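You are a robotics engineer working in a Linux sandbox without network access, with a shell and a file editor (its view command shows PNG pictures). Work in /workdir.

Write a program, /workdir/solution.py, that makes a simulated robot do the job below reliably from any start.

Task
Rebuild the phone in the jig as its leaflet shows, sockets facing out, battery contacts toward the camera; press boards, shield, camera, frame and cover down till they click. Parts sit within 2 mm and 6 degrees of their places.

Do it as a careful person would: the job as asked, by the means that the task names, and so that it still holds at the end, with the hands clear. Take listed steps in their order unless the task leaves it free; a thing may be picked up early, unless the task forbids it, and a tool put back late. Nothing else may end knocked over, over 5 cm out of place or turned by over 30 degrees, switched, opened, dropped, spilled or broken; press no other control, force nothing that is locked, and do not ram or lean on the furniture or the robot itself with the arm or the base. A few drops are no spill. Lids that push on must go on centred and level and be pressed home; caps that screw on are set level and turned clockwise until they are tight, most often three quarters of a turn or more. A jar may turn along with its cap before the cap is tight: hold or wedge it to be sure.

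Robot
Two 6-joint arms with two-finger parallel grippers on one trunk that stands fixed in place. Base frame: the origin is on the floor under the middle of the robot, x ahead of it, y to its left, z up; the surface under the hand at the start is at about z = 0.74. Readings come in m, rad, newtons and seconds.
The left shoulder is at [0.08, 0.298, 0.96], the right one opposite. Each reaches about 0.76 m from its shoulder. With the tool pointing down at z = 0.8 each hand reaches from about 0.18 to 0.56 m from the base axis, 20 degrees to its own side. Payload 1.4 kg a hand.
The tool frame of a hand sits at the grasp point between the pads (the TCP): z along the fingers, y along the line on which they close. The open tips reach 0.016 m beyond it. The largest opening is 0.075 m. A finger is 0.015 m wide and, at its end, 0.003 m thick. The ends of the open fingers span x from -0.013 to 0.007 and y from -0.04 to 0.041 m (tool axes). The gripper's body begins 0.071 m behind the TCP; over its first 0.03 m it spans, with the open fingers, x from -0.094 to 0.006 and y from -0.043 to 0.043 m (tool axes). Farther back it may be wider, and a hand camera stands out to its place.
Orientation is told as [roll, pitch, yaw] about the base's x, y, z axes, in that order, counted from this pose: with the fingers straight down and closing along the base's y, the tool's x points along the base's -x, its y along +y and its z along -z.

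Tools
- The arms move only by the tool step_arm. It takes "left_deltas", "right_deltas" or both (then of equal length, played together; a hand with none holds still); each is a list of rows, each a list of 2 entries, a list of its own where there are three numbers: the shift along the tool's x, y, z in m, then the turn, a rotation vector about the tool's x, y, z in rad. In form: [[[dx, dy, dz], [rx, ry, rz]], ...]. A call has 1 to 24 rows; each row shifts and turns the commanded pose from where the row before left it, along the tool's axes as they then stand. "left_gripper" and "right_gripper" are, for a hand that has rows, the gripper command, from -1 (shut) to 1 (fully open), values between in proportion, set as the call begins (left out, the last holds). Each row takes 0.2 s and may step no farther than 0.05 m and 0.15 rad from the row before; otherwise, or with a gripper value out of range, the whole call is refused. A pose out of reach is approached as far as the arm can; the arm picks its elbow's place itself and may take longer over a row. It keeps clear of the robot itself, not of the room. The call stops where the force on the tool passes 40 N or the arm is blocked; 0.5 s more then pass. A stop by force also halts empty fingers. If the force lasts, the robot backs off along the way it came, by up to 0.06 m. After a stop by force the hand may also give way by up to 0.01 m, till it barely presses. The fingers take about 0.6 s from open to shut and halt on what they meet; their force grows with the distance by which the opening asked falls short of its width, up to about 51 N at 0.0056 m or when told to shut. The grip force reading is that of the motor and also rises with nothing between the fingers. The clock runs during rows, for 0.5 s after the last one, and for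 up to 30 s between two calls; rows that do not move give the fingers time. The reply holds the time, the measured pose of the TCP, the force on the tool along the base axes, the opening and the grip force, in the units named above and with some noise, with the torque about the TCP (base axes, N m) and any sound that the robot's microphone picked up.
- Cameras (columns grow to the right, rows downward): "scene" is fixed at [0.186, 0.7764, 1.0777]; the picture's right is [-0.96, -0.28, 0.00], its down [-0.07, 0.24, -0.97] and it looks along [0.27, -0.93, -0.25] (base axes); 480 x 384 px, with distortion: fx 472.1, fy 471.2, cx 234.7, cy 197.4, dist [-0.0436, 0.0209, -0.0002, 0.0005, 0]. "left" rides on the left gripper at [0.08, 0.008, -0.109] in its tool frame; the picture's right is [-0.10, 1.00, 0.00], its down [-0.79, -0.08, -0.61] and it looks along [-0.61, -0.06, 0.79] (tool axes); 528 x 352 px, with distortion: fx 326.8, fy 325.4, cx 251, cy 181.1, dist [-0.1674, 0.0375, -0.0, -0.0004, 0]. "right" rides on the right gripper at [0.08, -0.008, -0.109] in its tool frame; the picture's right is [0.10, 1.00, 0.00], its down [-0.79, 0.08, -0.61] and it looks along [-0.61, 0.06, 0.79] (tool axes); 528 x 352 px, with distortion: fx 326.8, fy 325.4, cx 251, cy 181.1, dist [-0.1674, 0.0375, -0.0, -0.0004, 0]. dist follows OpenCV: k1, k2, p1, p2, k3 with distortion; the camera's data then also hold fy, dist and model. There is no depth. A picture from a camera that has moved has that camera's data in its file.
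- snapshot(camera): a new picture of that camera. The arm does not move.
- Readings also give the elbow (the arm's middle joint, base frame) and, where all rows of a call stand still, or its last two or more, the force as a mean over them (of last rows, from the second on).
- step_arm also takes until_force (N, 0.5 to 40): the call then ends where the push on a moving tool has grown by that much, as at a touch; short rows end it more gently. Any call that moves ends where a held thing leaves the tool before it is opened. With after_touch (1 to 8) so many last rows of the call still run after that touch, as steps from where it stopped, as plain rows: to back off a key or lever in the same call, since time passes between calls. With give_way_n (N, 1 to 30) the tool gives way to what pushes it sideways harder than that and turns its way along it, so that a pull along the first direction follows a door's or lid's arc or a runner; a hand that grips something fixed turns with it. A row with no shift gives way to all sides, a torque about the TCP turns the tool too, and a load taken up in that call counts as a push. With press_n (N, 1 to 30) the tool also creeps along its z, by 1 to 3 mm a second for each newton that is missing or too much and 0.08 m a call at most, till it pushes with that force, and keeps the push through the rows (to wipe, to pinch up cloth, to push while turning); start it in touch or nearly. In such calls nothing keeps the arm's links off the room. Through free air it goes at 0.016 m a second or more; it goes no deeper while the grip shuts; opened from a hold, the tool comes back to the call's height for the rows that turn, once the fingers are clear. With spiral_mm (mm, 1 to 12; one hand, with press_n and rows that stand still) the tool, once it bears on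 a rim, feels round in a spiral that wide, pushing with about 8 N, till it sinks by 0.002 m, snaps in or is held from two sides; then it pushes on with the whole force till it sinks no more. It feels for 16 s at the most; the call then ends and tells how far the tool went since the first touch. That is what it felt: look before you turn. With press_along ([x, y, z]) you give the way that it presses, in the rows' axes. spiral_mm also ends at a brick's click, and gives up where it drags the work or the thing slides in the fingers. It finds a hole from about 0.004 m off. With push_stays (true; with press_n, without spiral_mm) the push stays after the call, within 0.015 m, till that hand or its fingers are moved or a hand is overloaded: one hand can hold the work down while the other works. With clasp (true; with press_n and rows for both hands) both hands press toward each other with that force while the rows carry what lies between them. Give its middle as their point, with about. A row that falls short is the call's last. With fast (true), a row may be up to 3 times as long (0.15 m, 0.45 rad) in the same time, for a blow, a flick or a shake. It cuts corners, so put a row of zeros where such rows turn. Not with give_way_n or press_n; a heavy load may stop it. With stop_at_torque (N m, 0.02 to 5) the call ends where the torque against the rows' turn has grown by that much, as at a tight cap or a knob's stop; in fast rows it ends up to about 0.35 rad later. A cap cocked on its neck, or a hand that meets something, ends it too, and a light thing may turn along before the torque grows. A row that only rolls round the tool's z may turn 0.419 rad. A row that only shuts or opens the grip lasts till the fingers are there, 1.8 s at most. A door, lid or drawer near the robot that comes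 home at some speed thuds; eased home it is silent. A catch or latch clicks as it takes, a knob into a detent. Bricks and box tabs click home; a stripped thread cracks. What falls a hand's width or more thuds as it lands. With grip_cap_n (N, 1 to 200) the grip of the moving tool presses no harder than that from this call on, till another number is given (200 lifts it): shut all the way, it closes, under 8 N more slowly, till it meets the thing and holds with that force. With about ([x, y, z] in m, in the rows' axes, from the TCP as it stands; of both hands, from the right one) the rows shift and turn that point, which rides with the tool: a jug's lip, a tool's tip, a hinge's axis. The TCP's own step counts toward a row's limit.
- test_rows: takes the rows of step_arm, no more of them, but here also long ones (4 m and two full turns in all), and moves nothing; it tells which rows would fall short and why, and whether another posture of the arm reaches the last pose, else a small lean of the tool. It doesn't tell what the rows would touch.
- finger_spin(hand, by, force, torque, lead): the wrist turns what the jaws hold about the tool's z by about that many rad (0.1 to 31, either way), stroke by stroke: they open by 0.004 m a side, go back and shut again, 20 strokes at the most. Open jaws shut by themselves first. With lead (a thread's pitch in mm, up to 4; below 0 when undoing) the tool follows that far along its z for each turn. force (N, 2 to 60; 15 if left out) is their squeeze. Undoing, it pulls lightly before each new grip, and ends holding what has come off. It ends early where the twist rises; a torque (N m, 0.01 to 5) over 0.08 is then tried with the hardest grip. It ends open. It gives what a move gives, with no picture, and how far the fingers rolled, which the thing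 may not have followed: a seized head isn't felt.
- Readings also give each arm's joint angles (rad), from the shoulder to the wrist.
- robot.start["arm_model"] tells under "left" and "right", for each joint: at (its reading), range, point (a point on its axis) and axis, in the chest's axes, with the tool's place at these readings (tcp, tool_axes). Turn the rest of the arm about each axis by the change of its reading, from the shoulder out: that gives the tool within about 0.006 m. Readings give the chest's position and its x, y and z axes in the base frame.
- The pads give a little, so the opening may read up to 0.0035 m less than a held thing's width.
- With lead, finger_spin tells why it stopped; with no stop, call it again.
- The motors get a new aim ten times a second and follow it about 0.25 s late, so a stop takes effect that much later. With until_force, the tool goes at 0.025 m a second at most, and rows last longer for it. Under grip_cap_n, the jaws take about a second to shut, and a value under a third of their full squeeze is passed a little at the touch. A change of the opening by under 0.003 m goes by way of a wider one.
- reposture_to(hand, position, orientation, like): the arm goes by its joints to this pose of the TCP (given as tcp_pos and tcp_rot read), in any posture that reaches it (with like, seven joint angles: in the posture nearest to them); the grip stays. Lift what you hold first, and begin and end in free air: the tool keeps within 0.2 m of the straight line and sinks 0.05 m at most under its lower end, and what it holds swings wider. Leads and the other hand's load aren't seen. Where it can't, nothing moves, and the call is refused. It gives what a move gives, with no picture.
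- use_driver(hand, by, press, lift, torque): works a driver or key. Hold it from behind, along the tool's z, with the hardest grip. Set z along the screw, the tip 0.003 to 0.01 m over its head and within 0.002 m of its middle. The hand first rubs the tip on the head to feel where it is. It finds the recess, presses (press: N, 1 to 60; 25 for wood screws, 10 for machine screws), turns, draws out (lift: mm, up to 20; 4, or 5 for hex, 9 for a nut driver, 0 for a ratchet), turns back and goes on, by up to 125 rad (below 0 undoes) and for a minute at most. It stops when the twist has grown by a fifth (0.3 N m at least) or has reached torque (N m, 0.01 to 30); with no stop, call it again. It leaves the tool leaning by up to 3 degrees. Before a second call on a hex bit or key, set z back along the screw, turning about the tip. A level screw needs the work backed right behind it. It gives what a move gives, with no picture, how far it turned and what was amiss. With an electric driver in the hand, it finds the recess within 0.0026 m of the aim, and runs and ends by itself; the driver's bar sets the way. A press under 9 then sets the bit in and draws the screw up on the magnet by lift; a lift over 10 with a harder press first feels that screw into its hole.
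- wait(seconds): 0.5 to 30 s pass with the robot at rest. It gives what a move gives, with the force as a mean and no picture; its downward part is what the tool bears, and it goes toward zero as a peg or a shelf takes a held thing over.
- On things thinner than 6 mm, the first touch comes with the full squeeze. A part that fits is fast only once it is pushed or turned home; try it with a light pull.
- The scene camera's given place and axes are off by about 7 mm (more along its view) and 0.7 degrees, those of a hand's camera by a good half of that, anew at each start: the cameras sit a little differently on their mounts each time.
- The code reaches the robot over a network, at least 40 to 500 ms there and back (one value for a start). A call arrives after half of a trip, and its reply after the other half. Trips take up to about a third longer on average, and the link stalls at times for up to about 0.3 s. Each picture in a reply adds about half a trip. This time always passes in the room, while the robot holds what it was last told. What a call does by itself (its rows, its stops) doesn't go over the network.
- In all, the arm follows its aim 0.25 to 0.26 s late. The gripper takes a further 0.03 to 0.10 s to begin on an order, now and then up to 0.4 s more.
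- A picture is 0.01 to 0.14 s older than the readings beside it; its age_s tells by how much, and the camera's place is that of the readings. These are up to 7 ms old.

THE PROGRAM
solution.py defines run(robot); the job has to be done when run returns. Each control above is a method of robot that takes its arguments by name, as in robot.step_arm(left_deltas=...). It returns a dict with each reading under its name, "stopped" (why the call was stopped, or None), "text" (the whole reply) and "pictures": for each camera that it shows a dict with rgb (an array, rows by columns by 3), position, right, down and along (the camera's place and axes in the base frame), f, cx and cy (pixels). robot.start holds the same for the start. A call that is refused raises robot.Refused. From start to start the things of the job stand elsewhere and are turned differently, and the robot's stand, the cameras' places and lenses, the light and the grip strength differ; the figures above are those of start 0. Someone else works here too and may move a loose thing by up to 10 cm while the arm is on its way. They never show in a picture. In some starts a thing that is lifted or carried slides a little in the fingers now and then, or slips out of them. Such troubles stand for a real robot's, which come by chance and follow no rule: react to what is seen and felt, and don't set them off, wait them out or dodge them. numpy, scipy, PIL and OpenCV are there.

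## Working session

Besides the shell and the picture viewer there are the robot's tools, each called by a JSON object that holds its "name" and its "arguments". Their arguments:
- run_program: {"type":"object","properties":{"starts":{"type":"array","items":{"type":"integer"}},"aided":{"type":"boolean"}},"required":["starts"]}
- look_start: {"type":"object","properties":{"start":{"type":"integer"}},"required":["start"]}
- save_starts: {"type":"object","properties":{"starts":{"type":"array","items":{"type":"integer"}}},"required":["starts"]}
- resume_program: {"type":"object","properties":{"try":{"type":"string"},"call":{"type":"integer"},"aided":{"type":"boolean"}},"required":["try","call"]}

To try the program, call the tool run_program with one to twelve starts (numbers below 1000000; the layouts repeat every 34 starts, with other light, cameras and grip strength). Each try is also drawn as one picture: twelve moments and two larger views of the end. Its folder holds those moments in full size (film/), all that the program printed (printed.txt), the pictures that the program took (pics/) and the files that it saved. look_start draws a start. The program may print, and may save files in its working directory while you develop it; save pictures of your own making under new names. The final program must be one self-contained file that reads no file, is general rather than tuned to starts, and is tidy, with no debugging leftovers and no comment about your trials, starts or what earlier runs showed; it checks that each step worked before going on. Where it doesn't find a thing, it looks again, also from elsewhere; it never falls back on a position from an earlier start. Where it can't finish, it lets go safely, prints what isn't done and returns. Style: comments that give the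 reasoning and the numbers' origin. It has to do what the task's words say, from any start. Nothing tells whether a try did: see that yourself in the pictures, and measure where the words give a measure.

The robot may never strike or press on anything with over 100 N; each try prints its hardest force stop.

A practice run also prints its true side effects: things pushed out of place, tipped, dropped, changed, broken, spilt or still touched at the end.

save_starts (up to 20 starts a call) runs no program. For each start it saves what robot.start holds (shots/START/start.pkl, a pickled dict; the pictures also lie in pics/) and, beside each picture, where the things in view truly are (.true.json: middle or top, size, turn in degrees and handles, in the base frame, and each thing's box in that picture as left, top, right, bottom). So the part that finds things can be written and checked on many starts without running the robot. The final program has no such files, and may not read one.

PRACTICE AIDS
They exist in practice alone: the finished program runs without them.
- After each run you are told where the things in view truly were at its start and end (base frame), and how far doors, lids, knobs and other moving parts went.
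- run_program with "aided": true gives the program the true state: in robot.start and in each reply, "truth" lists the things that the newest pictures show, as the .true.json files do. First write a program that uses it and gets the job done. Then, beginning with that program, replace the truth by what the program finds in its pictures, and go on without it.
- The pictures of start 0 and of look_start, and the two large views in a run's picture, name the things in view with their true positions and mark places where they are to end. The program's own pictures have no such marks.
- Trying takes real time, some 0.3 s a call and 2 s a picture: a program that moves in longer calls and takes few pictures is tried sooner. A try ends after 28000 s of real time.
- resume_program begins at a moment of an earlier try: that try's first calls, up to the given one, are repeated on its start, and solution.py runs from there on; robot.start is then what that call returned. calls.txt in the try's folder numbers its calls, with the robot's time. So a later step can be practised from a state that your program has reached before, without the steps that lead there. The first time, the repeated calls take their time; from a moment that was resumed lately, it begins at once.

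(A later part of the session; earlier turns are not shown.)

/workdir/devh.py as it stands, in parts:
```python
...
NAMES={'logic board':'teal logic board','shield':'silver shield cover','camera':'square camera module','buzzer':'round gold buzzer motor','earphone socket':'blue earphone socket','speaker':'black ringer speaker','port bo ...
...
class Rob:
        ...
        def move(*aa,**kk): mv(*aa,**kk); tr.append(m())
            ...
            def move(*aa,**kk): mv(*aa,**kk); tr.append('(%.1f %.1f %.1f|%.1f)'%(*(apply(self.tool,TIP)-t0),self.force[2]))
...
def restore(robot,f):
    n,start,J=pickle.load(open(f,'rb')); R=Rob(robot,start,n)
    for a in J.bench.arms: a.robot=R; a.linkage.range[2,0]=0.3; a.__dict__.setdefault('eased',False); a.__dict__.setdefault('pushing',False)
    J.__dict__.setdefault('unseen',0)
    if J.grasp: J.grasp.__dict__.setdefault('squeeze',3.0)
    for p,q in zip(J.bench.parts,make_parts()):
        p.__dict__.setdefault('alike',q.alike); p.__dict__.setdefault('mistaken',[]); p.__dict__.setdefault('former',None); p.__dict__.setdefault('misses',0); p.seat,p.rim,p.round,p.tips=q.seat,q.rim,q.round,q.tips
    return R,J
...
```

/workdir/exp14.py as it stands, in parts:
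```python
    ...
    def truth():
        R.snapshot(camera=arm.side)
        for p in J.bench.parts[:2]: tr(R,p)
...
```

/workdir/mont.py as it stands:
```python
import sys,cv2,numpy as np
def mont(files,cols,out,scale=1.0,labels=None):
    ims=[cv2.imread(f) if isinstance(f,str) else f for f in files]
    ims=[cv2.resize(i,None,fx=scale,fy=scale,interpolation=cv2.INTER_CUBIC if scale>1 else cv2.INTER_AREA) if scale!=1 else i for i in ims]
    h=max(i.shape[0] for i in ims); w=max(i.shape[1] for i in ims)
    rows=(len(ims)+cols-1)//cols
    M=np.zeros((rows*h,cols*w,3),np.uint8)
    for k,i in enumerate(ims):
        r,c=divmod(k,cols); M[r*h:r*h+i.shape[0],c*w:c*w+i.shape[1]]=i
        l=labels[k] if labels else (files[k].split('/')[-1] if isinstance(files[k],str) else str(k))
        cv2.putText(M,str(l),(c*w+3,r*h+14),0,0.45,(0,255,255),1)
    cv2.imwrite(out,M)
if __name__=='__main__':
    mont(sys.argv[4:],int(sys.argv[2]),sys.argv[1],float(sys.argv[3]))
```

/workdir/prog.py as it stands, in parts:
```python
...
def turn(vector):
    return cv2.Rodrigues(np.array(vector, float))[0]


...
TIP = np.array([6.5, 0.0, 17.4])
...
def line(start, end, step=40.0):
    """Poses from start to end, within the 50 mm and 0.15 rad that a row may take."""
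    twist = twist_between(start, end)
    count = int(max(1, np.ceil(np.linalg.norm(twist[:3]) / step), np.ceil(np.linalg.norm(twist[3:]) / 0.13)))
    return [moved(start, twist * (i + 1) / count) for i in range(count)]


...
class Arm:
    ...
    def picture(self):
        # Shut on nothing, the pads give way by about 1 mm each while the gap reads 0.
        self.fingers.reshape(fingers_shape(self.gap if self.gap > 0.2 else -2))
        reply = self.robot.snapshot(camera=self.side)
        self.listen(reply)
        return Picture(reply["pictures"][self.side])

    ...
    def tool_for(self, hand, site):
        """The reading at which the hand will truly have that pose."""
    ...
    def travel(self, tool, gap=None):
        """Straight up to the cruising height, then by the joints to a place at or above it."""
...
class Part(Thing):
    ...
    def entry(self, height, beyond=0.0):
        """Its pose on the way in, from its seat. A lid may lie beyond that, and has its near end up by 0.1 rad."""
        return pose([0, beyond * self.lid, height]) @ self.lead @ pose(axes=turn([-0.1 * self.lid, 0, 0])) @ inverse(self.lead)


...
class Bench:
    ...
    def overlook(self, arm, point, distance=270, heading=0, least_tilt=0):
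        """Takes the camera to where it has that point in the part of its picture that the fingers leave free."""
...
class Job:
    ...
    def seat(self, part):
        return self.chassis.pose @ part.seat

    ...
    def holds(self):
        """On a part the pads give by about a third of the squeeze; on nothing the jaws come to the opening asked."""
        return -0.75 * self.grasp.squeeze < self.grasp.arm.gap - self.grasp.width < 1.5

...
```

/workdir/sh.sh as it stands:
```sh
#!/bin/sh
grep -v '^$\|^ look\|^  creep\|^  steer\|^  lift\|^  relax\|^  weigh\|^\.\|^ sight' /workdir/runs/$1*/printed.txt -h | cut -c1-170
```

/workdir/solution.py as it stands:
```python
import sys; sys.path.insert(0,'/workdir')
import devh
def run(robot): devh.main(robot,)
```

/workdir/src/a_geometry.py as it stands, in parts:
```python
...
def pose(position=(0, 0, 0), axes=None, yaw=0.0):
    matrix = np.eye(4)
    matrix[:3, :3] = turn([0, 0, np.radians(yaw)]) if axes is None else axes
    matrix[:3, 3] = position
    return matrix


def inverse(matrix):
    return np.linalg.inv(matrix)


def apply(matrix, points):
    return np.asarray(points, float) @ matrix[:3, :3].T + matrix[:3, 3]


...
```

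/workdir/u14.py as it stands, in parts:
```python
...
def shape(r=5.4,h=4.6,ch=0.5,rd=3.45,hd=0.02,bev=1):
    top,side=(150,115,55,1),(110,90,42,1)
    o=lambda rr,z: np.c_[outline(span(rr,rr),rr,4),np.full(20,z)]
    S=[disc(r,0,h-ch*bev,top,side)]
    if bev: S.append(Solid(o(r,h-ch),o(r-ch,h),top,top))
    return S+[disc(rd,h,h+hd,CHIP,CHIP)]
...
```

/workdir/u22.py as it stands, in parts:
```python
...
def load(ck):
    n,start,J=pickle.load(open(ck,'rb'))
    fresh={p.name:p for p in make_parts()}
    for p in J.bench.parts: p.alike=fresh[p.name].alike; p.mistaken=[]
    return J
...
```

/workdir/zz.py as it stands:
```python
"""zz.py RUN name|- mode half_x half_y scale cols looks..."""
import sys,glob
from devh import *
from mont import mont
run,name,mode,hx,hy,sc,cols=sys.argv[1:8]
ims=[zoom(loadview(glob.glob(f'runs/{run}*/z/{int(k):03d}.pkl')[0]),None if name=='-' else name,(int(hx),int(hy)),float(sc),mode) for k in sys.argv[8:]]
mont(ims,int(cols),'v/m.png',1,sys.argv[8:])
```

```bash
cd /workdir; ./sh.sh 055_start49 | grep -v "TRUTH.*buzzer" | cut -c1-150
```

```text
===== logic board
pick[3] logic board left 0 30
picked[19] tip [-0.1  0.5  1.2] rot [-0.6  0.3 -0.2] 15.1
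hover[28]  edge [-0.6 -0.   3.3 -0.4  0.2  0. ] F [-1.4  0.6  0.6] tips [12.9 15.3  1.1] 15.1
   [30] t=42.2  ['heard: snap']
rubbed[30]  edge [-0.3 -0.7  0.6 -0.6  0.2 -0.1] F [-2.5  2.   0.1] tips [12.9 15.3  1.1] 15.1
INSPECT[39] logic board [ 0.1 -0.1 -0.2 -0.2 -0.2  0.1] sd [0.1 0.2 0.2 0.3 0.2 0.2] True 0
   TRUTH[39] logic board xy [-0.   0.2] yaw 0.0 tilt 0 [0.768, 0.772] chassis [0.573, 0.098, 0.767] -90.0
The logic board has clicked in 0.2 mm and 0.3 degrees off its place.
===== shield
pick[39] shield left 0 30
picked[54] tip [-0.2 -0.6  1.1] rot [ 1.7 -0.4  1.5] 19.8
hover[74]  edge [ 0.6 -0.3  4.9  0.3  0.3  0.1] F [-5.5  2.4  0.5] tips [-0.1 -0.7  0.9] 19.8
rubbed[80]  edge [ 0.3 -0.5  1.1  0.5  0.4  0.3] F [-4.8  1.9  0.7] tips [-0.1 -0.7  0.9] 19.8
   [81] t=95.9  ['heard: snap']
INSPECT[90] shield [-0.  -0.1  0.  -0.3  0.1  0.9] sd [0.2 0.3 0.3 0.6 0.7 0.7] True 0
   TRUTH[90] shield xy [0.  0.4] yaw 1.0 tilt 0 [0.77, 0.773] chassis [0.573, 0.098, 0.767] -90.0
The shield has clicked in 0.1 mm and 1.0 degrees off its place.
===== camera
pick[90] camera left 0 35
picked[106] tip [-0.1 -0.4  1.8] rot [-0.8 -0.2  0.4] 10.9
hover[128]  edge [-0.8 -0.3  3.4 -1.6 -1.1 -0.6] F [-5.5  2.5 -0.1] tips [-0.1 -0.6  1.9] 10.9
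   [139] t=158.8  ['heard: snap']
rubbed[139]  edge [-0.4  0.2  0.4 -2.  -1.1 -0.2] F [-3.2  2.   1. ] tips [-0.1 -0.7  2. ] 10.9
INSPECT[148] camera [-0.   0.1  0.1  1.8 -0.3  0.4] sd [0.2 0.3 0.3 1.1 1.2 1.4] True 0
   TRUTH[148] camera xy [-0.  -0.1] yaw -1.0 tilt 0 [0.767, 0.775] chassis [0.573, 0.098, 0.767] -90.0
The camera has clicked in 0.2 mm and 1.9 degrees off its place.
===== buzzer
pick[148] buzzer left 0 35
no good hold of the buzzer
RECOVER[162] 18.5
pick[165] buzzer left 0 35
picked[181] tip [-0.   0.   0.4] rot [-0.4 -0.8  0.3] 10.1
hover[200]  edge [ 0.4 -0.4  4.5 -0.2  0.2  0. ] F [-8.1  3.6  0.3] tips [-0.  -0.8  0.3] 10.1
rubbed[216]  edge [-0.5 -0.7  1.2 -1.6 -0.1 -0.1] F [-1.9  0.4  1.2] tips [-0.  -0.9  0.4] 10.1
INSPECT[226] buzzer [ 0.   0.1  0.1  7.  -0.1 -0. ] sd [0.2 0.2 0.2 0.6 0.7 0.8] False 0
The buzzer lies 0.1 mm and 7.0 degrees off its place.
===== earphone socket
pick[226] earphone socket left 0 35
picked[247] tip [0.1 0.1 1.3] rot [-0.5 -0.3 -0.7] 7.8
TAMP[247]
hover[259]  edge [ 0.   0.8  2.9 -0.1  0.1  0.2] F [-2.7  1.6  0.9] tips [0.  0.2 1.4] 7.8
TAMPED[271]
INSPECT[275] buzzer [-0.1 -0.6 -0.1  0.6  0.2 -0. ] sd [0.2 0.3 0.1 0.9 0.9 2. ] False 0
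The buzzer lies 0.6 mm and 0.6 degrees off its place.
hover[288]  edge [0.5 0.6 5.3 0.  0.3 0. ] F [-3.3  2.3  1.6] tips [0.  0.8 1.1] 7.8
rubbed[294]  edge [ 0.1 -0.5  0.8 -0.2  0.5  0.2] F [0.6 0.6 2.3] tips [0.  0.7 1.1] 7.8
INSPECT[303] earphone socket [ 0.4  0.4  0.1  0.2 -0.1  0.1] sd [0.2 0.2 0.1 0.7 0.9 1.1] False 0
   TRUTH[303] earphone socket xy [0.6 0.6] yaw 0.0 tilt 0 [0.767, 0.772] chassis [0.573, 0.098, 0.767] -90.0
The earphone socket lies 0.6 mm and 0.2 degrees off its place.
===== port board
pick[303] port board left 0 20
picked[317] tip [-0.1 -1.   1.6] rot [-1.  -0.7 -0.9] 8.1
hover[325]  edge [-0.5 -0.9  4.3 -0.3  0.9  0.5] F [0.7 0.1 0.5] tips [ 0.4 -0.9  1.7] 8.1
   [332] t=374.7  ['heard: snap']
rubbed[332]  edge [-0.1  0.1  0.5 -1.   0.9  0.3] F [-0.1 -0.2  1.2] tips [ 0.4 -1.   1.6] 8.1
INSPECT[342] port board [ 0.  -0.1  0.1 -1.8  0.3  0.5] sd [0.2 0.2 0.3 1.  0.9 0.6] True 0
   TRUTH[342] port board xy [ 0.5 -0. ] yaw 0.0 tilt 0 [0.767, 0.772] chassis [0.573, 0.098, 0.767] -90.0
The port board has clicked in 0.2 mm and 1.9 degrees off its place.
===== speaker
pick[342] speaker left 0 20
picked[362] tip [-0.   0.9  1.9] rot [ 0.8 -0.2  0.3] 16.1
hover[371]  edge [-0.4 -1.2  4.1 -0.6  0.3  0.2] F [-2.1  0.9  1.6] tips [-0.1  0.9  2. ] 16.1
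rubbed[377]  edge [ 0.1 -0.1  0.2 -0.3  0.4  0.2] F [-7.3  4.   1.4] tips [-0.1  0.9  2. ] 16.1
INSPECT[386] speaker [ 0.4  0.1  0.  -0.3  0.1 -0.2] sd [0.2 0.2 0.1 0.8 0.8 1.1] False 0
   TRUTH[386] speaker xy [0.9 1. ] yaw 0.0 tilt 0 [0.767, 0.772] chassis [0.573, 0.098, 0.767] -90.0
The speaker lies 0.4 mm and 0.3 degrees off its place.
===== frame
pick[386] frame left 0 35
picked[404] tip [-0.  -1.7 -1.1] rot [ 0.   0.2 -0.3] 58.0
hover[414]  edge [-0.3  3.6  5.  -6.2 -0.2  0. ] F [-0.2  0.4  1.8] tips [ -0.1 -29.7  -1.1] 58.0
hooked[458]  edge [ 0.4 -0.2  1.   0.  -0.  -0. ] F [-1.4 -0.1  2.8] tips [ -0.1 -29.8  -1.4] 58.2
   [460] t=509.8  ['heard: snap']
INSPECT[469] frame [ 0.3  0.6 -0.5 -0.6  0.3  0.2] sd [0.1 0.1 0.2 0.1 0.2 0.1] True 0
   TRUTH[469] frame xy [-0.1  0.1] yaw 0.0 tilt 0 [0.766, 0.774] chassis [0.573, 0.098, 0.767] -90.0
The frame has clicked in 0.0 mm and 0.6 degrees off its place.
===== battery
pick[469] battery left -90 25
picked[487] tip [0.2 0.1 2.6] rot [ 0.3  0.2 -0.1] 45.0
hover[501]  edge [-0.2 -0.9  9.1 -0.2 -0.2  0.1] F [-5.   1.2 -0.3] tips [0.4 0.  2.5] 45.0
rubbed[509]  edge [ 0.1 -0.3  3.6 -0.3 -0.1 -0.2] F [-0.7  0.5  2.3] tips [0.4 0.  2.5] 45.0
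INSPECT[518] battery [ 0.1 -0.8  0.4  1.3 -1.  -0.1] sd [0.2 0.2 0.2 0.2 0.3 0.3] False 0
   TRUTH[518] battery xy [ 0.4 -0.3] yaw 0.0 tilt 0 [0.767, 0.774] chassis [0.573, 0.098, 0.767] -90.0
The battery lies 0.9 mm and 1.6 degrees off its place.
===== cover
pick[518] cover right 0 50
picked[547] tip [ 0.1 -0.2  1.7] rot [ 1.   0.1 -1.2] 58.0
hover[565]  edge [ 0.4  4.3  6.7 -5.6 -0.3 -0.5] F [-4.2 -5.5  0.9] tips [ -0.1 -28.3   1.7] 58.0
hooked[612]  edge [ 0.1  0.5 -0.2 -1.5 -0.4 -0.1] F [1.  1.8 1.3] tips [  0.1 -29.8   1.4] 58.2
   [613] t=702.9  ['heard: snap']
INSPECT[622] cover [-0.   0.2  0.   0.  -0.6 -0. ] sd [0.2 0.2 0.1 0.1 0.1 0.2] True 0
   TRUTH[622] cover xy [-0.1  0.1] yaw 0.0 tilt 0 [0.771, 0.775] chassis [0.573, 0.098, 0.767] -90.0
The cover has clicked in 0.2 mm and 0.6 degrees off its place.
END calls 623 real 994
```

```bash
cd /workdir; ./sh.sh 055_start64 | cut -c1-150
```

```text
===== logic board
pick[3] logic board left 0 30
picked[20] tip [-0.1  0.4  0.7] rot [-0.   0.2 -0.4] 15.2
hover[32]  edge [-0.1 -0.2  0.8 -0.4  0.1  0.1] F [1.4 0.  1.6] tips [13.  15.2  1.5] 15.0
   [35] t=45.7  ['heard: snap']
rubbed[35]  edge [ 0.  -0.4  0.7 -0.6  0.1  0.1] F [-1.5  0.6  0.7] tips [13.  15.2  1.5] 15.0
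INSPECT[44] logic board [ 0.1  0.  -0.2 -0.5 -0.1 -0. ] sd [0.1 0.2 0.2 0.2 0.2 0.2] True 0
   TRUTH[44] logic board xy [-0.   0.2] yaw 0.0 tilt 0 [0.768, 0.772] chassis [0.573, 0.098, 0.767] -90.0
The logic board has clicked in 0.2 mm and 0.5 degrees off its place.
===== shield
pick[44] shield left 0 30
picked[74] tip [-0.1 -0.5  1.6] rot [ 0.9 -0.8  0.9] 19.8
   [75] t=86.5 stopped in row 13 (left hand): the held thing left the tool; the commanded pose is now the measured one []
stopped in row 13 (left hand): the held thing left the tool; the commanded pose is now the measured one
RECOVER[75] 16.8
   TRUTH[75] shield xy [-83.  -14.6] yaw -1.0 tilt 180 [0.74, 0.743] chassis [0.573, 0.098, 0.767] -90.0
SEARCH[75]
FOUND[77] [584.  193.8 739.4  -0.6  -1.6 -92.2]
   TRUTH[77] shield xy [-83.  -14.6] yaw -1.0 tilt 180 [0.74, 0.743] chassis [0.573, 0.098, 0.767] -90.0
pick[77] shield left 0 30
picked[98] tip [-0.5  0.6  1.3] rot [-1.1 -0.7 -0.4] 19.3
hover[108]  edge [-0.1 -0.5  3.6 -0.4  0.1  0. ] F [-2.7  1.9  0.4] tips [-0.2  0.3  1.5] 19.3
the shield does not go in
RECOVER[192] 19.3
   TRUTH[192] shield xy [ 0.  -1.6] yaw 1.0 tilt 179 [0.771, 0.774] chassis [0.573, 0.098, 0.767] -90.0
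hover[206]  edge [-0.   0.4  2.6 -0.5  0.1 -0. ] F [ 4.  -0.9  1.1] tips [-0.3 -1.   1.7] 19.3
rubbed[271]  edge [-0.4  0.6  0.8  1.5 -0.2 -0.1] F [-5.   1.8  5.4] tips [-0.3 -1.5  2. ] 19.3
INSPECT[285] shield [-1.5 -3.2 -0.4  2.2  1.7  0.5] sd [0.2 0.3 0.2 0.6 0.7 0.8] False 0
   TRUTH[285] shield xy [-3.  -6.6] yaw 0.0 tilt 180 [0.771, 0.774] chassis [0.573, 0.098, 0.767] -90.0
pick[285] shield left 0 30
no good hold of the shield
RECOVER[316] 24.6
   TRUTH[316] shield xy [-2.  -5.6] yaw 0.0 tilt 180 [0.771, 0.774] chassis [0.573, 0.098, 0.767] -90.0
pick[319] shield left 0 30
picked[355] tip [0.8 1.5 2. ] rot [-7.9  1.   0.2] 19.8
hover[417]  edge [-0.2 -0.5  3.8  1.5 -0.9  0.1] F [-0.8  1.   0.6] tips [0.8 2.1 1.6] 20.0
rubbed[423]  edge [-0.2  0.7  0.3  1.3 -0.9  0.1] F [-3.1  0.7  0.4] tips [0.9 2.2 1.5] 20.0
INSPECT[436] shield [-1.6 -1.2 -0.2  3.6 -4.3  1.7] sd [0.2 0.3 0.2 0.6 0.7 0.8] False 0
   TRUTH[436] shield xy [-5.  -3.6] yaw 8.0 tilt 180 [0.771, 0.774] chassis [0.573, 0.098, 0.767] -90.0
NUDGE[436]
TOUCH[436] shield
INSPECT[472] shield [-1.6 -1.  -0.6  3.1  0.2  1.6] sd [0.2 0.3 0.2 0.5 0.8 0.8] False 0
   TRUTH[472] shield xy [-5.  -4.6] yaw 2.0 tilt 180 [0.771, 0.774] chassis [0.573, 0.098, 0.767] -90.0
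pick[472] shield left 0 30
no good hold of the shield
RECOVER[493] 24.6
   TRUTH[493] shield xy [-7.  -3.6] yaw -5.0 tilt 153 [0.769, 0.783] chassis [0.573, 0.098, 0.767] -90.0
pick[498] shield left 0 30
no good hold of the shield
RECOVER[522] 23.7
   TRUTH[522] shield xy [-2.  -4.6] yaw -1.0 tilt 180 [0.771, 0.774] chassis [0.573, 0.098, 0.767] -90.0
pick[525] shield left 0 30
picked[543] tip [-0.4  1.7  1.9] rot [-11.4   0.9  -1.1] 19.8
hover[543]  edge [-1.  -0.4 27.1 12.2 -1.8 -2.5] F [-0.2 -0.3 -2. ] tips [-0.4  1.7  1.9] 19.8
SETDOWN[543]
pick[557] shield left 0 30
picked[573] tip [0.5 0.2 1.2] rot [1.2 0.1 0.8] 19.6
hover[584]  edge [-0.3 -0.8  6.1 -0.6  0.2 -0.2] F [-2.1  0.9 -1.3] tips [0.  0.3 2.1] 19.6
rubbed[629]  edge [-0.1  0.2  0.6 -4.7 -0.1 -0.2] F [0.  0.4 1.5] tips [-0.1  0.2  2.1] 19.6
INSPECT[642] shield [-1.6  0.1  0.3  2.3 -1.6  0.4] sd [0.2 0.2 0.2 0.5 0.7 0.7] False 0
   TRUTH[642] shield xy [-3.  -1.6] yaw 1.0 tilt 180 [0.771, 0.774] chassis [0.573, 0.098, 0.767] -90.0
NUDGE[642]
TOUCH[642] shield
INSPECT[679] shield [-1.4 -0.5  1.6  1.9 -1.1  0.6] sd [0.2 0.2 0.2 0.5 0.6 0.6] False 0
   TRUTH[679] shield xy [-1.  -0.6] yaw 1.0 tilt 180 [0.771, 0.774] chassis [0.573, 0.098, 0.767] -90.0
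pick[679] shield left 0 30
picked[711] tip [-0.1  0.5  0.9] rot [-2.2  2.1 -0.3] 19.6
hover[738]  edge [ 0.1 -0.5  5.1 10.8 -0.9 -0.5] F [0.2 0.3 0.5] tips [-0.2  1.1  1.7] 19.6
SETDOWN[738]
Traceback (most recent call last):
  File "/workdir/devh.py", line 155, in main
    if J.bench.parts[i] not in J.bench.built: J.install(J.bench.parts[i])
                                              ~~~~~~~~~^^^^^^^^^^^^^^^^^^
  File "/workdir/devh.py", line 105, in g
    r=f(self,*a,**k)
  File "/workdir/prog.py", line 1793, in install
    raise Trouble(f"the {part.name} does not get into its place")
prog.Trouble: the shield does not get into its place
END calls 752 real 1103
```

```bash
cd /workdir; grep -v '^$\|^  weigh' runs/055_start64/printed.txt | sed -n '/^===== shield/,/^pick\[77/p' | cut -c1-250; cat > u28.py <<'EOF'
from devh import *
n,start,J=pickle.load(open('runs/055_start64/ck_74.pkl','rb'))
arm=J.grasp.arm; part=arm.held
def mv(poses,gap=None):
    for i,p in enumerate(poses): print(i+1,apply(p,TIP).round(0))
arm.move=mv
hand=J.seat(part)@part.entry(45,3.5)@inverse(part.pose)@arm.fingers.pose
print(apply(arm.tool,TIP),apply(arm.hand(J.bench.boards[0]),TIP),J.bench.boards[0].base.pose[:3,3],J.jig.base.pose[:3,3])
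arm.travel(arm.tool_for(hand,J.jig))
EOF
python3 u28.py; python3 zz.py 055_start64 - p 45 35 5 3 69 71 77 93 95; sed -n '68,78p' runs/055_start64/calls.txt
```

```text
===== shield
.ck 44 t=55.3 real=85
pick[44] shield left 0 30
 look[46] l 0.1s q0.85 d [ 0.5  0.3 -0.7  0.1  0.1 -0.2] whi0.86 shi0.71 fin0.71
  creep[49] (-0.0 5.5 17.4) (-0.5 -1.0 2.8) (-0.5 -0.5 1.7) rot [ 0.1 -0.   0.4]
 look[50] l 0.2s q0.82 d [ 0.6 -0.3  0.6 -0.  -0.2 -0. ] whi0.85 shi0.76 cam0.64 buz0.86 fin0.76
  creep[54] (-0.3 0.3 9.5) (-0.7 -0.6 2.6) (-0.8 -1.0 0.5) (-0.8 -1.9 -0.9) (-0.9 -0.2 -0.4) rot [0.4 0.1 0.1]
 look[55] l 0.2s q0.73 d [-0.1  0.3 -0.6  0.   0.1  0.1] whi0.80 shi0.73 cam0.56 buz0.72 fin0.78
  creep[65] (-1.2 -0.3 -0.9) (-1.2 -0.4 -1.1) (-1.2 -0.3 -1.1) (-0.2 -0.3 -1.2) (-0.2 -0.3 -1.1) (-0.2 -0.3 -1.0) (-0.2 -0.3 -0.9) (-0.1 -0.2 -0.9) (-0.1 -0.2 -0.9) (0.0 -0.4 -0.7) (-0.0 -0.5 -0.9) rot [ 0.3  0.1 -0.3]
 look[66] l 0.2s q0.72 d [ 0.   0.3 -0.3 -0.  -0.   0. ] whi0.80 shi0.66 cam0.55 buz0.71 fin0.77
  creep[69] (-0.3 -0.5 -1.0) (-0.1 -1.5 -1.1) (-0.2 -1.1 -0.8) (-0.2 -0.1 -0.0) rot [ 0.1  0.  -0.2]
 look[70] l 0.2s q0.74 d [-0.1  0.1 -0.3  0.   0.  -0. ] whi0.81 shi0.65 cam0.57 buz0.74 fin0.78
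 look[72] l 0.2s q0.76 d [-0.1  0.  -0.3  0.   0.  -0.1] whi0.83 shi0.70 cam0.58 buz0.73 fin0.78
  lift[74] F0.4 (3.5 -1.0 7.9|-1.9) (3.4 -1.0 26.5|-2.6)
picked[74] tip [-0.1 -0.5  1.6] rot [ 0.9 -0.8  0.9] 19.8
.ck 74 t=83.2 real=120
   [75] t=86.5 stopped in row 13 (left hand): the held thing left the tool; the commanded pose is now the measured one []
stopped in row 13 (left hand): the held thing left the tool; the commanded pose is now the measured one
RECOVER[75] 16.8
   TRUTH[75] shield xy [-83.  -14.6] yaw -1.0 tilt 180 [0.74, 0.743] chassis [0.573, 0.098, 0.767] -90.0
SEARCH[75]
 look[77] l 0.3s q0.69 d [-0.4 -0.7  0.5  0.  -0.2 -0.1] jig0.72 cha0.68 fin0.81
FOUND[77] [584.  193.8 739.4  -0.6  -1.6 -92.2]
   TRUTH[77] shield xy [-83.  -14.6] yaw -1.0 tilt 180 [0.74, 0.743] chassis [0.573, 0.098, 0.767] -90.0
pick[77] shield left 0 30
[492.69 209.73 779.78] [496.63 211.28 779.87] [446.09 257.67 740.  ] [575.1   99.75 764.  ]
1 [497. 205. 798.]
2 [497. 205. 807.]
3 [510. 198. 809.]
4 [522. 189. 811.]
5 [533. 181. 812.]
6 [544. 172. 813.]
7 [554. 163. 814.]
8 [563. 154. 815.]
9 [572. 145. 816.]
10 [579. 136. 817.]
11 [586. 127. 817.]
12 [593. 118. 817.]
13 [598. 108. 817.]
68 78.7 s step_arm
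69 79.5 s step_arm
70 79.6 s snapshot
71 81.0 s step_arm
72 81.2 s snapshot
73 82.2 s step_arm
74 83.2 s step_arm
75 86.5 s step_arm
76 88.6 s step_arm
77 88.7 s snapshot
78 101.8 s step_armTraceback (most recent call last):
  File "/workdir/zz.py", line 6, in <module>
    ims=[zoom(loadview(glob.glob(f'runs/{run}*/z/{int(k):03d}.pkl')[0]),None if name=='-' else name,(int(hx),int(hy)),float(sc),mode) for k in sys.argv[8:]]
                       ~~~~~~~~~~~~~~~~~~~~~~~~~~~~~~~~~~~~~~~~~~~~^^^
IndexError: list index out of range
```

```bash
cd /workdir; python3 zz.py 055_start64 shield p 45 35 5 3 50 70 72 $(ls runs/055_start64/z | sed 's/.pkl//' | awk '$1>77 && $1<101' | tr '\n' ' ')
```

```text
(no output)
```

View /workdir/v/m.png

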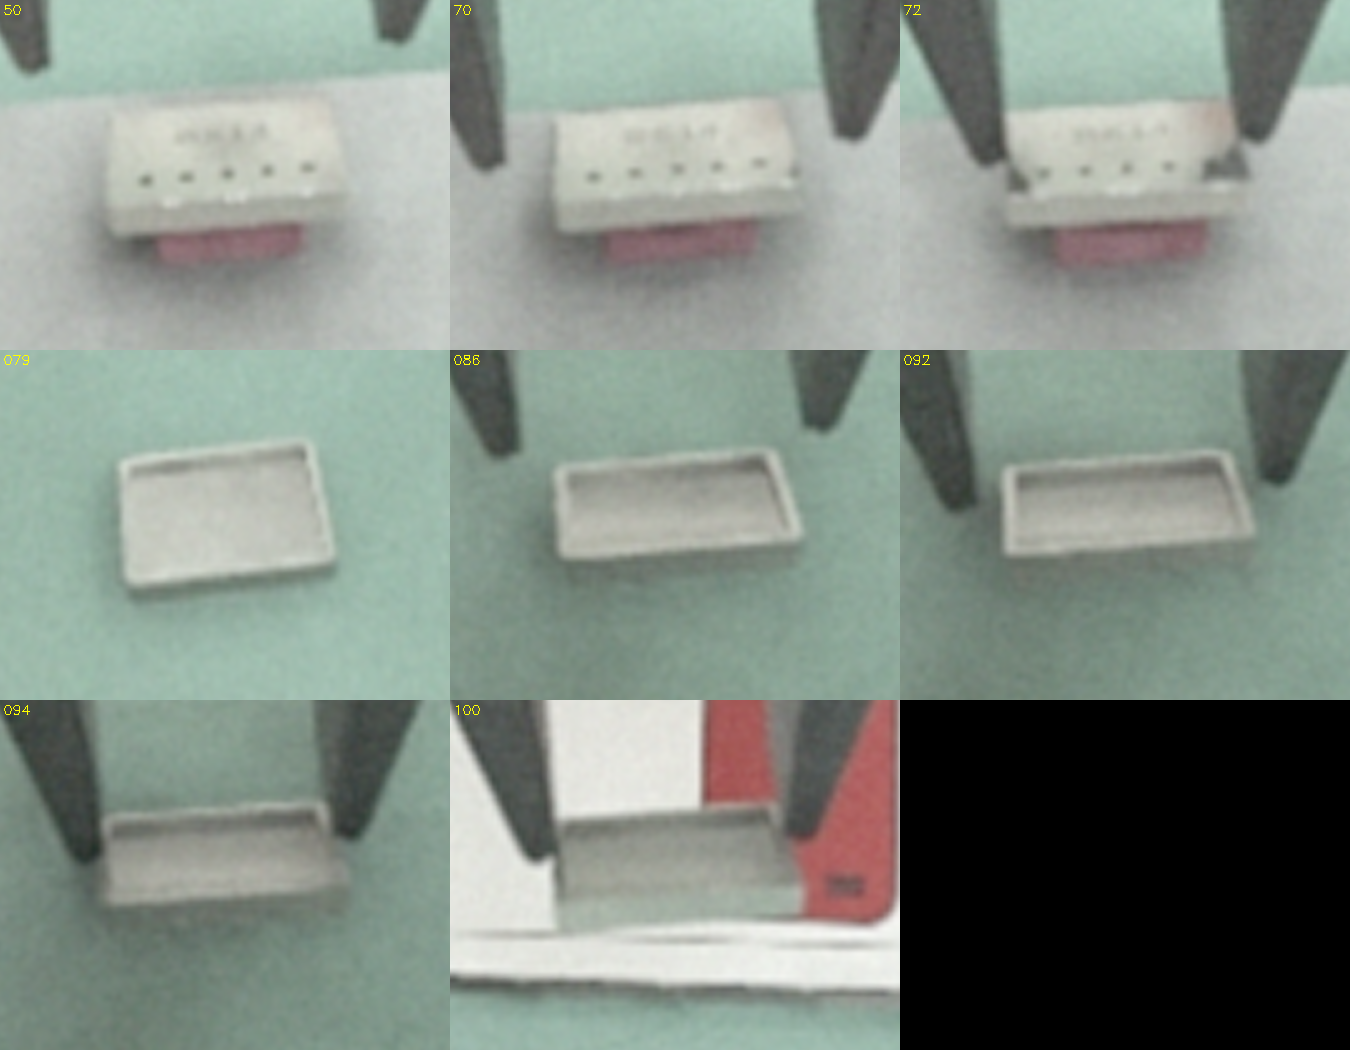

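```bash
cd /workdir; grep -l "left the tool\|has left the fingers" runs/*/printed.txt; for d in runs/*/; do n=$(grep -c "^picked" $d/printed.txt 2>/dev/null); echo -n "$(basename $d):$n "; done; echo; cat exp13.py; sed -n 1,89p src/b_shapes.py; sed -n 122,180p src/b_shapes.py; sed -n 197,215p src/b_shapes.py
```

```text
runs/043_start55/printed.txt
runs/055_start64/printed.txt
002_start1: 004_start0:0 005_start0:0 006_start0:0 007_start28:0 007_start30:0 008_start0:0 008_start5:0 009_start0:0 009_start5:0 010_start0:0 011_start0:0 012_start0:0 012_start5:0 013_start0:0 014_start0:0 015_start0:0 016_start0:0 017_start0:0 018_start0:0 018_start7:0 019_start0:0 019_start7:0 020_start0:3 021_start41:3 022_start41:0 023_start41:2 024_start41:0 025_start41:10 026_start41:0 027_start41:0 028_start42:0 028_start43:0 029_start43:0 030_start34:5 031_start34:0 032_start34:0 033_start34:2 034_start35:11 035_start34:1 036_start34:1 037_start34:2 038_start47:9 039_start3:11 040_start36:16 041_start40:0 042_start3:0 043_start38:12 043_start55:4 044_start38:0 045_start38:0 046_start38:0 047_start38:0 048_start38:0 049_start38:0 050_start38:0 051_start38:0 052_start38:4 053_start55:1 054_start55:13 055_start49:10 055_start64:7 
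"""drops"""
from devh import *
import devh
devh.MAXFAIL=100
def drop(J,R,share):
    g=J.grasp; arm=g.arm; p=g.part
    if share:
        J.bench.acquaint(arm,J.jig)
        goal=arm.tool_for(raised(J.seat(p)@g.hand,45),J.jig)
        arm.travel(moved(arm.command,share*twist_between(arm.command,goal)))
    arm.grip(g.width+5); arm.grip(g.width-3)
    J.recover(p); print(f'DROPPED[{R.n}]',p.name,tw(p.pose))
def show(R,p):
    t=R.truth.get(NAMES[p.name]); print('   truth',t and (t['n'],t['centre'],t['yaw'],t['tilt'],t['foot_top_z']),'est',p.pose[:3,3].round(1),round(yaw_of(p.pose)),round(lean_of(p.pose)))
def regain(J,R,p):
    for k in range(5):
        try:
            if p.carried: print('REGAINED',p.name); return True
            if p.site is None: J.bench.search(p,p.pose[:3,3]); show(R,p)
            else: J.fetch(p)
        except Trouble as t:
            print('trouble',t); show(R,p); J.recover(p)
            if 'not to be found' in str(t): break
    print('LOST',p.name); return p.carried
def main(robot,plan):
    R=Rob(robot); instrument(R); J=Job(R)
    spot0=Bench.spot
    def spot(b,arm,part,view):
        t0=time.process_time(); f=spot0(b,arm,part,view); print(f' spot[{R.n}] {time.process_time()-t0:.1f}s',f and (round(f.merit,1),round(f.support(f.traced[0]),2))); return f
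    Bench.spot=spot
    J.bench.survey()
    for i,shares in plan:
        p=J.bench.parts[i]; print('=====',p.name)
        try:
            regain(J,R,p)
            for s in shares:
                if not p.carried: break
                drop(J,R,s); checkpoint(R,J,f'{R.n}'); regain(J,R,p)
            if p.carried: J.lay_aside(p) if i>6 else drop(J,R,0)
        except Exception: traceback.print_exc(file=sys.stdout); break
    print(f'END calls {R.n} real {time.time()-R.t0:.0f}'); print('\n'*3000)
# ---------------------------------------------------------------------------------------------
# Shapes. Each thing is a few convex solids. Its origin is the middle of its underside, and its
# y runs toward the camera end of the phone. Sizes (mm) and colours (RGB) are measured from
# pictures of the hand cameras, to about 0.2 mm. A fourth colour entry of 1 marks a shiny face.

class Solid:
    """A convex body, from rings of corners that are listed upward: the planes that bound it, its edges and its colours."""

    def __init__(self, rings, top, side=None):
        rings = np.asarray(rings, float)
        self.corners, self.count, self.level = rings.reshape(-1, 3), rings.shape[1], rings[-1, 0, 2]
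        planes = ConvexHull(self.corners).equations
        self.planes = planes[np.unique(planes.round(4), axis=0, return_index=True)[1]]
        self.edges = np.concatenate([*np.stack([rings, np.roll(rings, -1, 1)], 2)[::-1], *np.stack([rings[:-1], rings[1:]], 2)])
        self.top = np.r_[top, 0][:4].astype(float)
        self.side = self.top * [0.7, 0.7, 0.7, 1] if side is None else np.r_[side, 0][:4].astype(float)
        if self.level - rings[0, 0, 2] < 0.1:
            self.edges = self.edges[:self.count]

    def placed(self, at):
        twin = copy.copy(self)
        twin.corners, twin.edges, twin.planes = apply(at, self.corners), apply(at, self.edges), self.planes @ inverse(at)
        twin.level = self.level + at[2, 3]
        return twin


def span(half_x, half_y, x=0.0, y=0.0):
    return x - half_x, x + half_x, y - half_y, y + half_y


def outline(limits, radius, steps):
    """The corners of a rectangle (left, right, near, far), themselves rounded in so many steps."""
    left, right, near, far = limits
    radius = min(radius, (right - left) / 2 - 0.01, (far - near) / 2 - 0.01)
    centres = [(right - radius, far - radius), (left + radius, far - radius),
               (left + radius, near + radius), (right - radius, near + radius)]
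    angles = np.linspace(0, np.pi / 2, steps + 1)
    return np.array([(x + radius * np.cos(angle), y + radius * np.sin(angle))
                     for quarter, (x, y) in enumerate(centres) for angle in angles + quarter * np.pi / 2])


def ring(corners, height):
    return np.c_[corners, np.full(len(corners), height)]


def prism(corners, low, high, top, side=None):
    return Solid([ring(corners, low), ring(corners, max(high, low + 0.004))], top, side)


def block(limits, low, high, top, side=None, radius=0.0):
    return prism(outline(limits, radius, 0 if radius == 0 else 2 if radius < 2 else 4), low, high, top, side)


def disc(radius, low, high, top, side=None, x=0.0, y=0.0):
    return block(span(radius, radius, x, y), low, high, top, side, radius)


def patch(limits, height, colour, radius=0.0):
    """Print on a face."""
    return block(limits, height, height, colour, colour, radius)


def wall(limits, radius, profile, top, side):
    """A wall inside a rounded rectangle. Its profile lists, from the foot up, a height and how far inside its two faces are."""
    def inset(width):
        return outline(np.add(limits, [width, -width, width, -width]), max(0, radius - width), 3 * (radius > 0))

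    return [Solid([ring([*inset(outer)[[i - 1, i]], *inset(inner)[[i, i - 1]]], height) for height, outer, inner in profile], top, side)
            for i in range(len(inset(0)))]


MAT_COLOUR = (108, 138, 115)
SILVER, SILVER_SIDE = (134, 132, 118, 1), (66, 70, 62, 1)
CHIP, DARK = (42, 43, 42), (22, 22, 21)
PINK, PINK_SIDE = (205, 140, 144), (115, 76, 75)
BOTH = (-1, 1)


def jig_shape():
    blue, steel, steel_side = (50, 68, 92), (120, 122, 115, 1), (75, 84, 84)
    solids = [block(span(41.8, 79.8), -24, -16.9, blue, (32, 50, 70), 5.5), block(span(22, 48), -16.9, 0, blue, blue)]
    solids += [disc(3, -15.35, -15.35, (130, 132, 130), x=36.1 * i, y=74.1 * j) for i in BOTH for j in BOTH]
    for j in BOTH:
        solids += [block(span(32.1, 7.05, y=54.95 * j), -16.9, 0.7, (62, 63, 59), steel_side),
                   block(span(32.1, 1.65, y=60.35 * j), 0.7, 1.35, steel, steel_side)]
        solids += [block(span(1.65, 5.4, 30.45 * i, 53.3 * j), 0.7, 1.35, steel, steel_side) for i in BOTH]
    return solids




def shield_shape():
    return [block(span(10.25, 8.3), 0, 2.65, (155, 155, 138, 1), SILVER_SIDE),
            *(patch(span(0.4, 0.4, 3.5 * i, -4.3), 2.65, CHIP) for i in range(-2, 3))]


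def buzzer_shape():
    return [disc(5.35, 0, 4.45, (140, 112, 60, 1), (80, 65, 31, 1)), disc(3.65, 4.45, 4.45, CHIP, CHIP)]


def earphone_shape():
    return [block(span(4.4, 6.9), 0, 4.7, (50, 82, 126), (34, 51, 75)), patch(span(3.45, 1.65, -0.45, -3.3), 4.7, (125, 105, 60, 1))]


def camera_shape():
    return [block(span(5.9, 5.9), 0, 5.15, SILVER, SILVER_SIDE), disc(4.35, 5.15, 7.1, (45, 45, 45), (28, 28, 28)),
            disc(2.35, 7.1, 7.1, (50, 58, 68))]


def speaker_shape():
    return [block(span(8.35, 6.05), 0, 4.65, (40, 41, 37), (33, 33, 29)),
            patch(span(7.35, 5.1), 4.67, (130, 130, 120, 1), 2.6), patch(span(5.55, 3.35), 4.7, (55, 57, 58), 1.9)]


def port_shape():
    return [block(span(12.05, 6.3), 0, 0.95, (44, 96, 47), (40, 76, 40)),
            block(span(4.4, 3.55, 0.5, -3.15), 0.95, 3.95, SILVER, SILVER_SIDE),
            block(span(4.4, 2.85, 0.4, 3.3), 0.95, 3.8, CHIP, DARK), block(span(1.8, 1.8, -8.6), 0.95, 2.35, (120, 100, 50))]


def frame_shape():
    white = (165, 171, 162)         # top and sides alike: the steps between them show in few lights
    left, right, near, far = -25.3, 16.15, -39.3, 8.25      # the battery's window
    deck = outline(span(27.6, 57.75), 6.7, 3)
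    pieces = [np.vstack([deck[deck[:, 1] > 0], [(-27.6, far), (27.6, far)]]),
              np.vstack([deck[deck[:, 1] < 0], [(27.6, near), (-27.6, near)]]),
              outline((-27.6, left, near, far), 0, 0), outline((right, 27.6, near, far), 0, 0)]
    screws = [(-21.5, 49.55), (-21.5, 13.9), (21.4, 29.75), (21.4, 13.9), (20.35, -42.5), (-0.05, -53.35)]
    return [*wall(span(29.7, 59.8), 8.85, [(0, 0, 1.6), (3.45, 0, 1.6)], white, white),
            *wall(span(27.6, 57.75), 6.7, [(3.45, 0, 1.2), (6.75, 0, 1.2)], white, white),
            *(prism(piece, 6.75, 7.7, white, white) for piece in pieces),
            patch(span(6.6, 6, 0, 46.1), 7.7, (70, 55, 58, 1)),
            *(patch(span(0.95, 0.95, x, y), 7.7, (65, 68, 62)) for x, y in screws)]


def battery_shape():
    yellow = (125, 128, 40)
    return [block(span(19.7, 22.8), 0, 6.05, (42, 42, 38), (30, 33, 30), 0.85),
            patch((-18.75, 18.75, -22.3, -17.3), 6.05, yellow), patch((-11.6, 11.6, -2.1, 6.1), 6.05, yellow),
            patch((-17.15, -5.9, 19, 22.7), 6.05, (135, 110, 60))]      # the contacts, at the end of +y


def cover_shape():
    red = (140, 45, 45)
    return [block(span(29.25, 59.35), 0, 4.85, red, red, 8.55),
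            patch(span(5.35, 5.35, 0.05, 46.4), 4.85, (40, 36, 36, 1), 4), disc(1.9, 4.85, 4.85, (190, 185, 165), x=11.15, y=46.5)]


class Thing:
    """A shape, its pose and the spread of that. The pose of what a hand carries is in its camera's axes."""

    def __init__(self, name, solids):
        self.name = name
        self.pose, self.spread, self.carried = None, np.zeros((6, 6)), False
        self.reshape(solids)

    def reshape(self, solids):
        self.solids = solids
        self.edges = np.concatenate([solid.edges for solid in solids])
        self.corners = np.concatenate([solid.corners for solid in solids])
        self.height = self.corners[:, 2].max()
```

```bash
cd /workdir; cat > exp15.py <<'EOF'
"""how does the shield fall?"""
from devh import *
def main(robot,ck,n=1):
    R,J=restore(robot,ck); arm=J.grasp.arm; part=arm.held
    hand=J.seat(part)@part.entry(45,3.5)@inverse(part.pose)@arm.fingers.pose
    poses=[]; arm.move=lambda p,gap=None: poses.extend(p); arm.travel(arm.tool_for(hand,J.jig)); del arm.move
    for i in range(0,len(poses),n):
        try: arm.move(poses[i:i+n])
        except Trouble as t: print(t)
        print(i,R.t,apply(arm.hand(J.jig),TIP).round(),round(arm.gap,1))
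        if not J.holds(): break
    J.bench.overlook(arm,np.r_[apply(arm.tool,TIP)[:2],740],300); arm.picture()
    print(R.truth.get(NAMES[part.name])); print('\n'*3000)
EOF
printf "import sys; sys.path.insert(0,'/workdir')\nimport exp15\ndef run(robot): exp15.main(robot,'/workdir/runs/055_start64/ck_74.pkl')\n" > solution.py
```

```text
(no output)
```

{"name": "resume_program", "arguments": {"try": "055_start64", "call": 74, "aided": true}}

```text
start 64: the program crashed; ended at 92 s after 11 calls; force stops 0; side effects: none; picture: runs/056_start64/film.png
truly, at the start (base frame, m): blue earphone socket middle [0.441, 0.316, 0.756], turned -103.0 degrees; round gold buzzer motor middle [0.419, 0.222, 0.756], turned -103.0 degrees; black ringer speaker middle [0.378, 0.25, 0.756], turned -103.0 degrees; slim black battery middle [0.412, -0.088, 0.757], turned 18.0 degrees; teal logic board middle [0.491, 0.294, 0.756], turned -103.0 degrees; silver shield cover middle [0.488, 0.212, 0.753], turned -103.0 degrees; square camera module middle [0.43, 0.269, 0.758], turned -103.0 degrees; green port board middle [0.393, 0.313, 0.756], turned -103.0 degrees; white middle frame middle [0.495, -0.012, 0.755], turned -72.0 degrees; red back cover middle [0.522, -0.1, 0.755], turned -72.0 degrees; white parts board middle [0.442, 0.258, 0.747], turned -103.0 degrees; grey parts board middle [0.484, -0.064, 0.749], turned -72.0 degrees; cracked display middle [0.503, 0.503, 0.756], turned -90.0 degrees; black spares board middle [0.503, 0.503, 0.747], turned -90.0 degrees
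truly, at the end (base frame, m): blue earphone socket middle [0.441, 0.316, 0.756], turned -103.0 degrees; round gold buzzer motor middle [0.419, 0.222, 0.756], turned -103.0 degrees; black ringer speaker middle [0.378, 0.25, 0.756], turned -103.0 degrees; slim black battery middle [0.412, -0.088, 0.757], turned 18.0 degrees; teal logic board middle [0.582, 0.098, 0.77], turned -90.0 degrees; silver shield cover middle [0.563, 0.208, 0.741], turned -31.0 degrees; square camera module middle [0.43, 0.269, 0.758], turned -103.0 degrees; green port board middle [0.393, 0.313, 0.756], turned -103.0 degrees; white middle frame middle [0.495, -0.012, 0.755], turned -72.0 degrees; red back cover middle [0.522, -0.1, 0.755], turned -72.0 degrees; stripped grey chassis middle [0.573, 0.098, 0.767], turned -90.0 degrees; white parts board middle [0.442, 0.258, 0.747], turned -103.0 degrees; grey parts board middle [0.484, -0.064, 0.749], turned -72.0 degrees; phone rebuild leaflet middle [0.827, 0.162, 0.873], turned -102.0 degrees; red scrap tray middle [0.628, 0.488, 0.75], turned -90.0 degrees; cracked display middle [0.503, 0.503, 0.756], turned -90.0 degrees
0 84.1 [493. 212. 788.] 19.8
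1 84.9 [494. 212. 796.] 19.8
2 85.7 [513. 203. 813.] 19.8
3 86.5 [522. 194. 810.] 19.8
4 87.3 [534. 186. 814.] 19.8
5 88.2 [545. 178. 814.] 19.8
6 89.0 [555. 169. 817.] 19.8
7 89.8 [564. 160. 818.] 19.8
8 90.6 [573. 150. 819.] 19.8
9 91.4 [580. 141. 819.] 16.8
   [85] t=92.2 stopped in row 1 (left hand): the held thing left the tool; the commanded pose is now the measured one []
Traceback (most recent call last):
  File "solution.py", line 3, in run
    def run(robot): exp15.main(robot,'/workdir/runs/055_start64/ck_74.pkl')
                    ~~~~~~~~~~^^^^^^^^^^^^^^^^^^^^^^^^^^^^^^^^^^^^^^^^^^^^^
  File "/workdir/exp15.py", line 12, in main
    J.bench.overlook(arm,np.r_[apply(arm.tool,TIP)[:2],740],300); arm.picture()
    ~~~~~~~~~~~~~~~~^^^^^^^^^^^^^^^^^^^^^^^^^^^^^^^^^^^^^^^^^^^^
  File "/workdir/prog.py", line 1047, in overlook
    arm.travel(tool, None if arm.held else 75)
    ~~~~~~~~~~^^^^^^^^^^^^^^^^^^^^^^^^^^^^^^^^
  File "/workdir/prog.py", line 857, in travel
    self.move(poses, gap)
    ~~~~~~~~~^^^^^^^^^^^^
  File "/workdir/prog.py", line 837, in move
    raise Trouble(reply["stopped"])
prog.Trouble: stopped in row 1 (left hand): the held thing left the tool; the commanded pose is now the measured one
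```

```bash
cd /workdir; grep -v '^$' runs/056*/printed.txt | cut -c1-400
```

```text
0 84.1 [493. 212. 788.] 19.8
1 84.9 [494. 212. 796.] 19.8
2 85.7 [513. 203. 813.] 19.8
3 86.5 [522. 194. 810.] 19.8
4 87.3 [534. 186. 814.] 19.8
5 88.2 [545. 178. 814.] 19.8
6 89.0 [555. 169. 817.] 19.8
7 89.8 [564. 160. 818.] 19.8
8 90.6 [573. 150. 819.] 19.8
9 91.4 [580. 141. 819.] 16.8
   [85] t=92.2 stopped in row 1 (left hand): the held thing left the tool; the commanded pose is now the measured one []
Traceback (most recent call last):
  File "solution.py", line 3, in run
    def run(robot): exp15.main(robot,'/workdir/runs/055_start64/ck_74.pkl')
                    ~~~~~~~~~~^^^^^^^^^^^^^^^^^^^^^^^^^^^^^^^^^^^^^^^^^^^^^
  File "/workdir/exp15.py", line 12, in main
    J.bench.overlook(arm,np.r_[apply(arm.tool,TIP)[:2],740],300); arm.picture()
    ~~~~~~~~~~~~~~~~^^^^^^^^^^^^^^^^^^^^^^^^^^^^^^^^^^^^^^^^^^^^
  File "/workdir/prog.py", line 1047, in overlook
    arm.travel(tool, None if arm.held else 75)
    ~~~~~~~~~~^^^^^^^^^^^^^^^^^^^^^^^^^^^^^^^^
  File "/workdir/prog.py", line 857, in travel
    self.move(poses, gap)
    ~~~~~~~~~^^^^^^^^^^^^
  File "/workdir/prog.py", line 837, in move
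    raise Trouble(reply["stopped"])
prog.Trouble: stopped in row 1 (left hand): the held thing left the tool; the commanded pose is now the measured one
```

```bash
cd /workdir; cat > u29.py <<'EOF'
import json,glob,numpy as np,cv2
from prog import *
im=np.full((1000,1500,3),255,np.uint8); names={}
def px(p): return (int(750-1000*p[1]),int(1000-1000*p[0]))
for s in range(34):
    T={}
    for f in glob.glob(f'shots/{s}/pics/*.true.json'):
        d=json.load(open(f)); d=d if isinstance(d,list) else d.get('things',d)
        for t in d: T[t['name']]=t
    for n,t in T.items():
        if any(k in n for k in ('socket','buzzer','speaker','battery','logic','shield','module','port b','frame','cover')): continue
        names[n]=names.get(n,0)+1
        c=np.array(t['centre'][:2]); h=np.array(t['size'][:2])/2; R=turn([0,0,np.radians(t['yaw'])])[:2,:2]
        col=(0,0,255) if 'chassis' in n else (0,160,0) if 'white parts' in n else (255,0,0) if 'grey parts' in n else (0,0,0)
        cv2.polylines(im,[np.array([px(c+R@(h*k)) for k in ((1,1),(1,-1),(-1,-1),(-1,1))])],True,col)
for x in np.arange(0.2,0.9,0.1): cv2.putText(im,'%.1f'%x,px((x,0.74)),0,0.5,(0,0,0)); cv2.line(im,px((x,0.7)),px((x,-0.7)),(220,220,220))
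for y in np.arange(-0.6,0.7,0.1): cv2.putText(im,'%.1f'%y,px((0.15,y)),0,0.5,(0,0,0))
a=cv2.resize(cv2.imread(glob.glob('shots/30/pics/*scene.png')[0]),None,fx=0.9,fy=0.9); im[:a.shape[0],-a.shape[1]:]=a
cv2.imwrite('v/m.png',im[:900]); print(names)
EOF
python3 u29.py
```

```text
{'white parts board': 30, 'cracked display': 33, 'black spares board': 33, 'grey parts board': 30, 'stripped grey chassis': 31, 'red scrap tray': 20, 'white key mat': 9, 'new display': 3, 'beige parts board': 1, 'green keypad phone body': 1}
```

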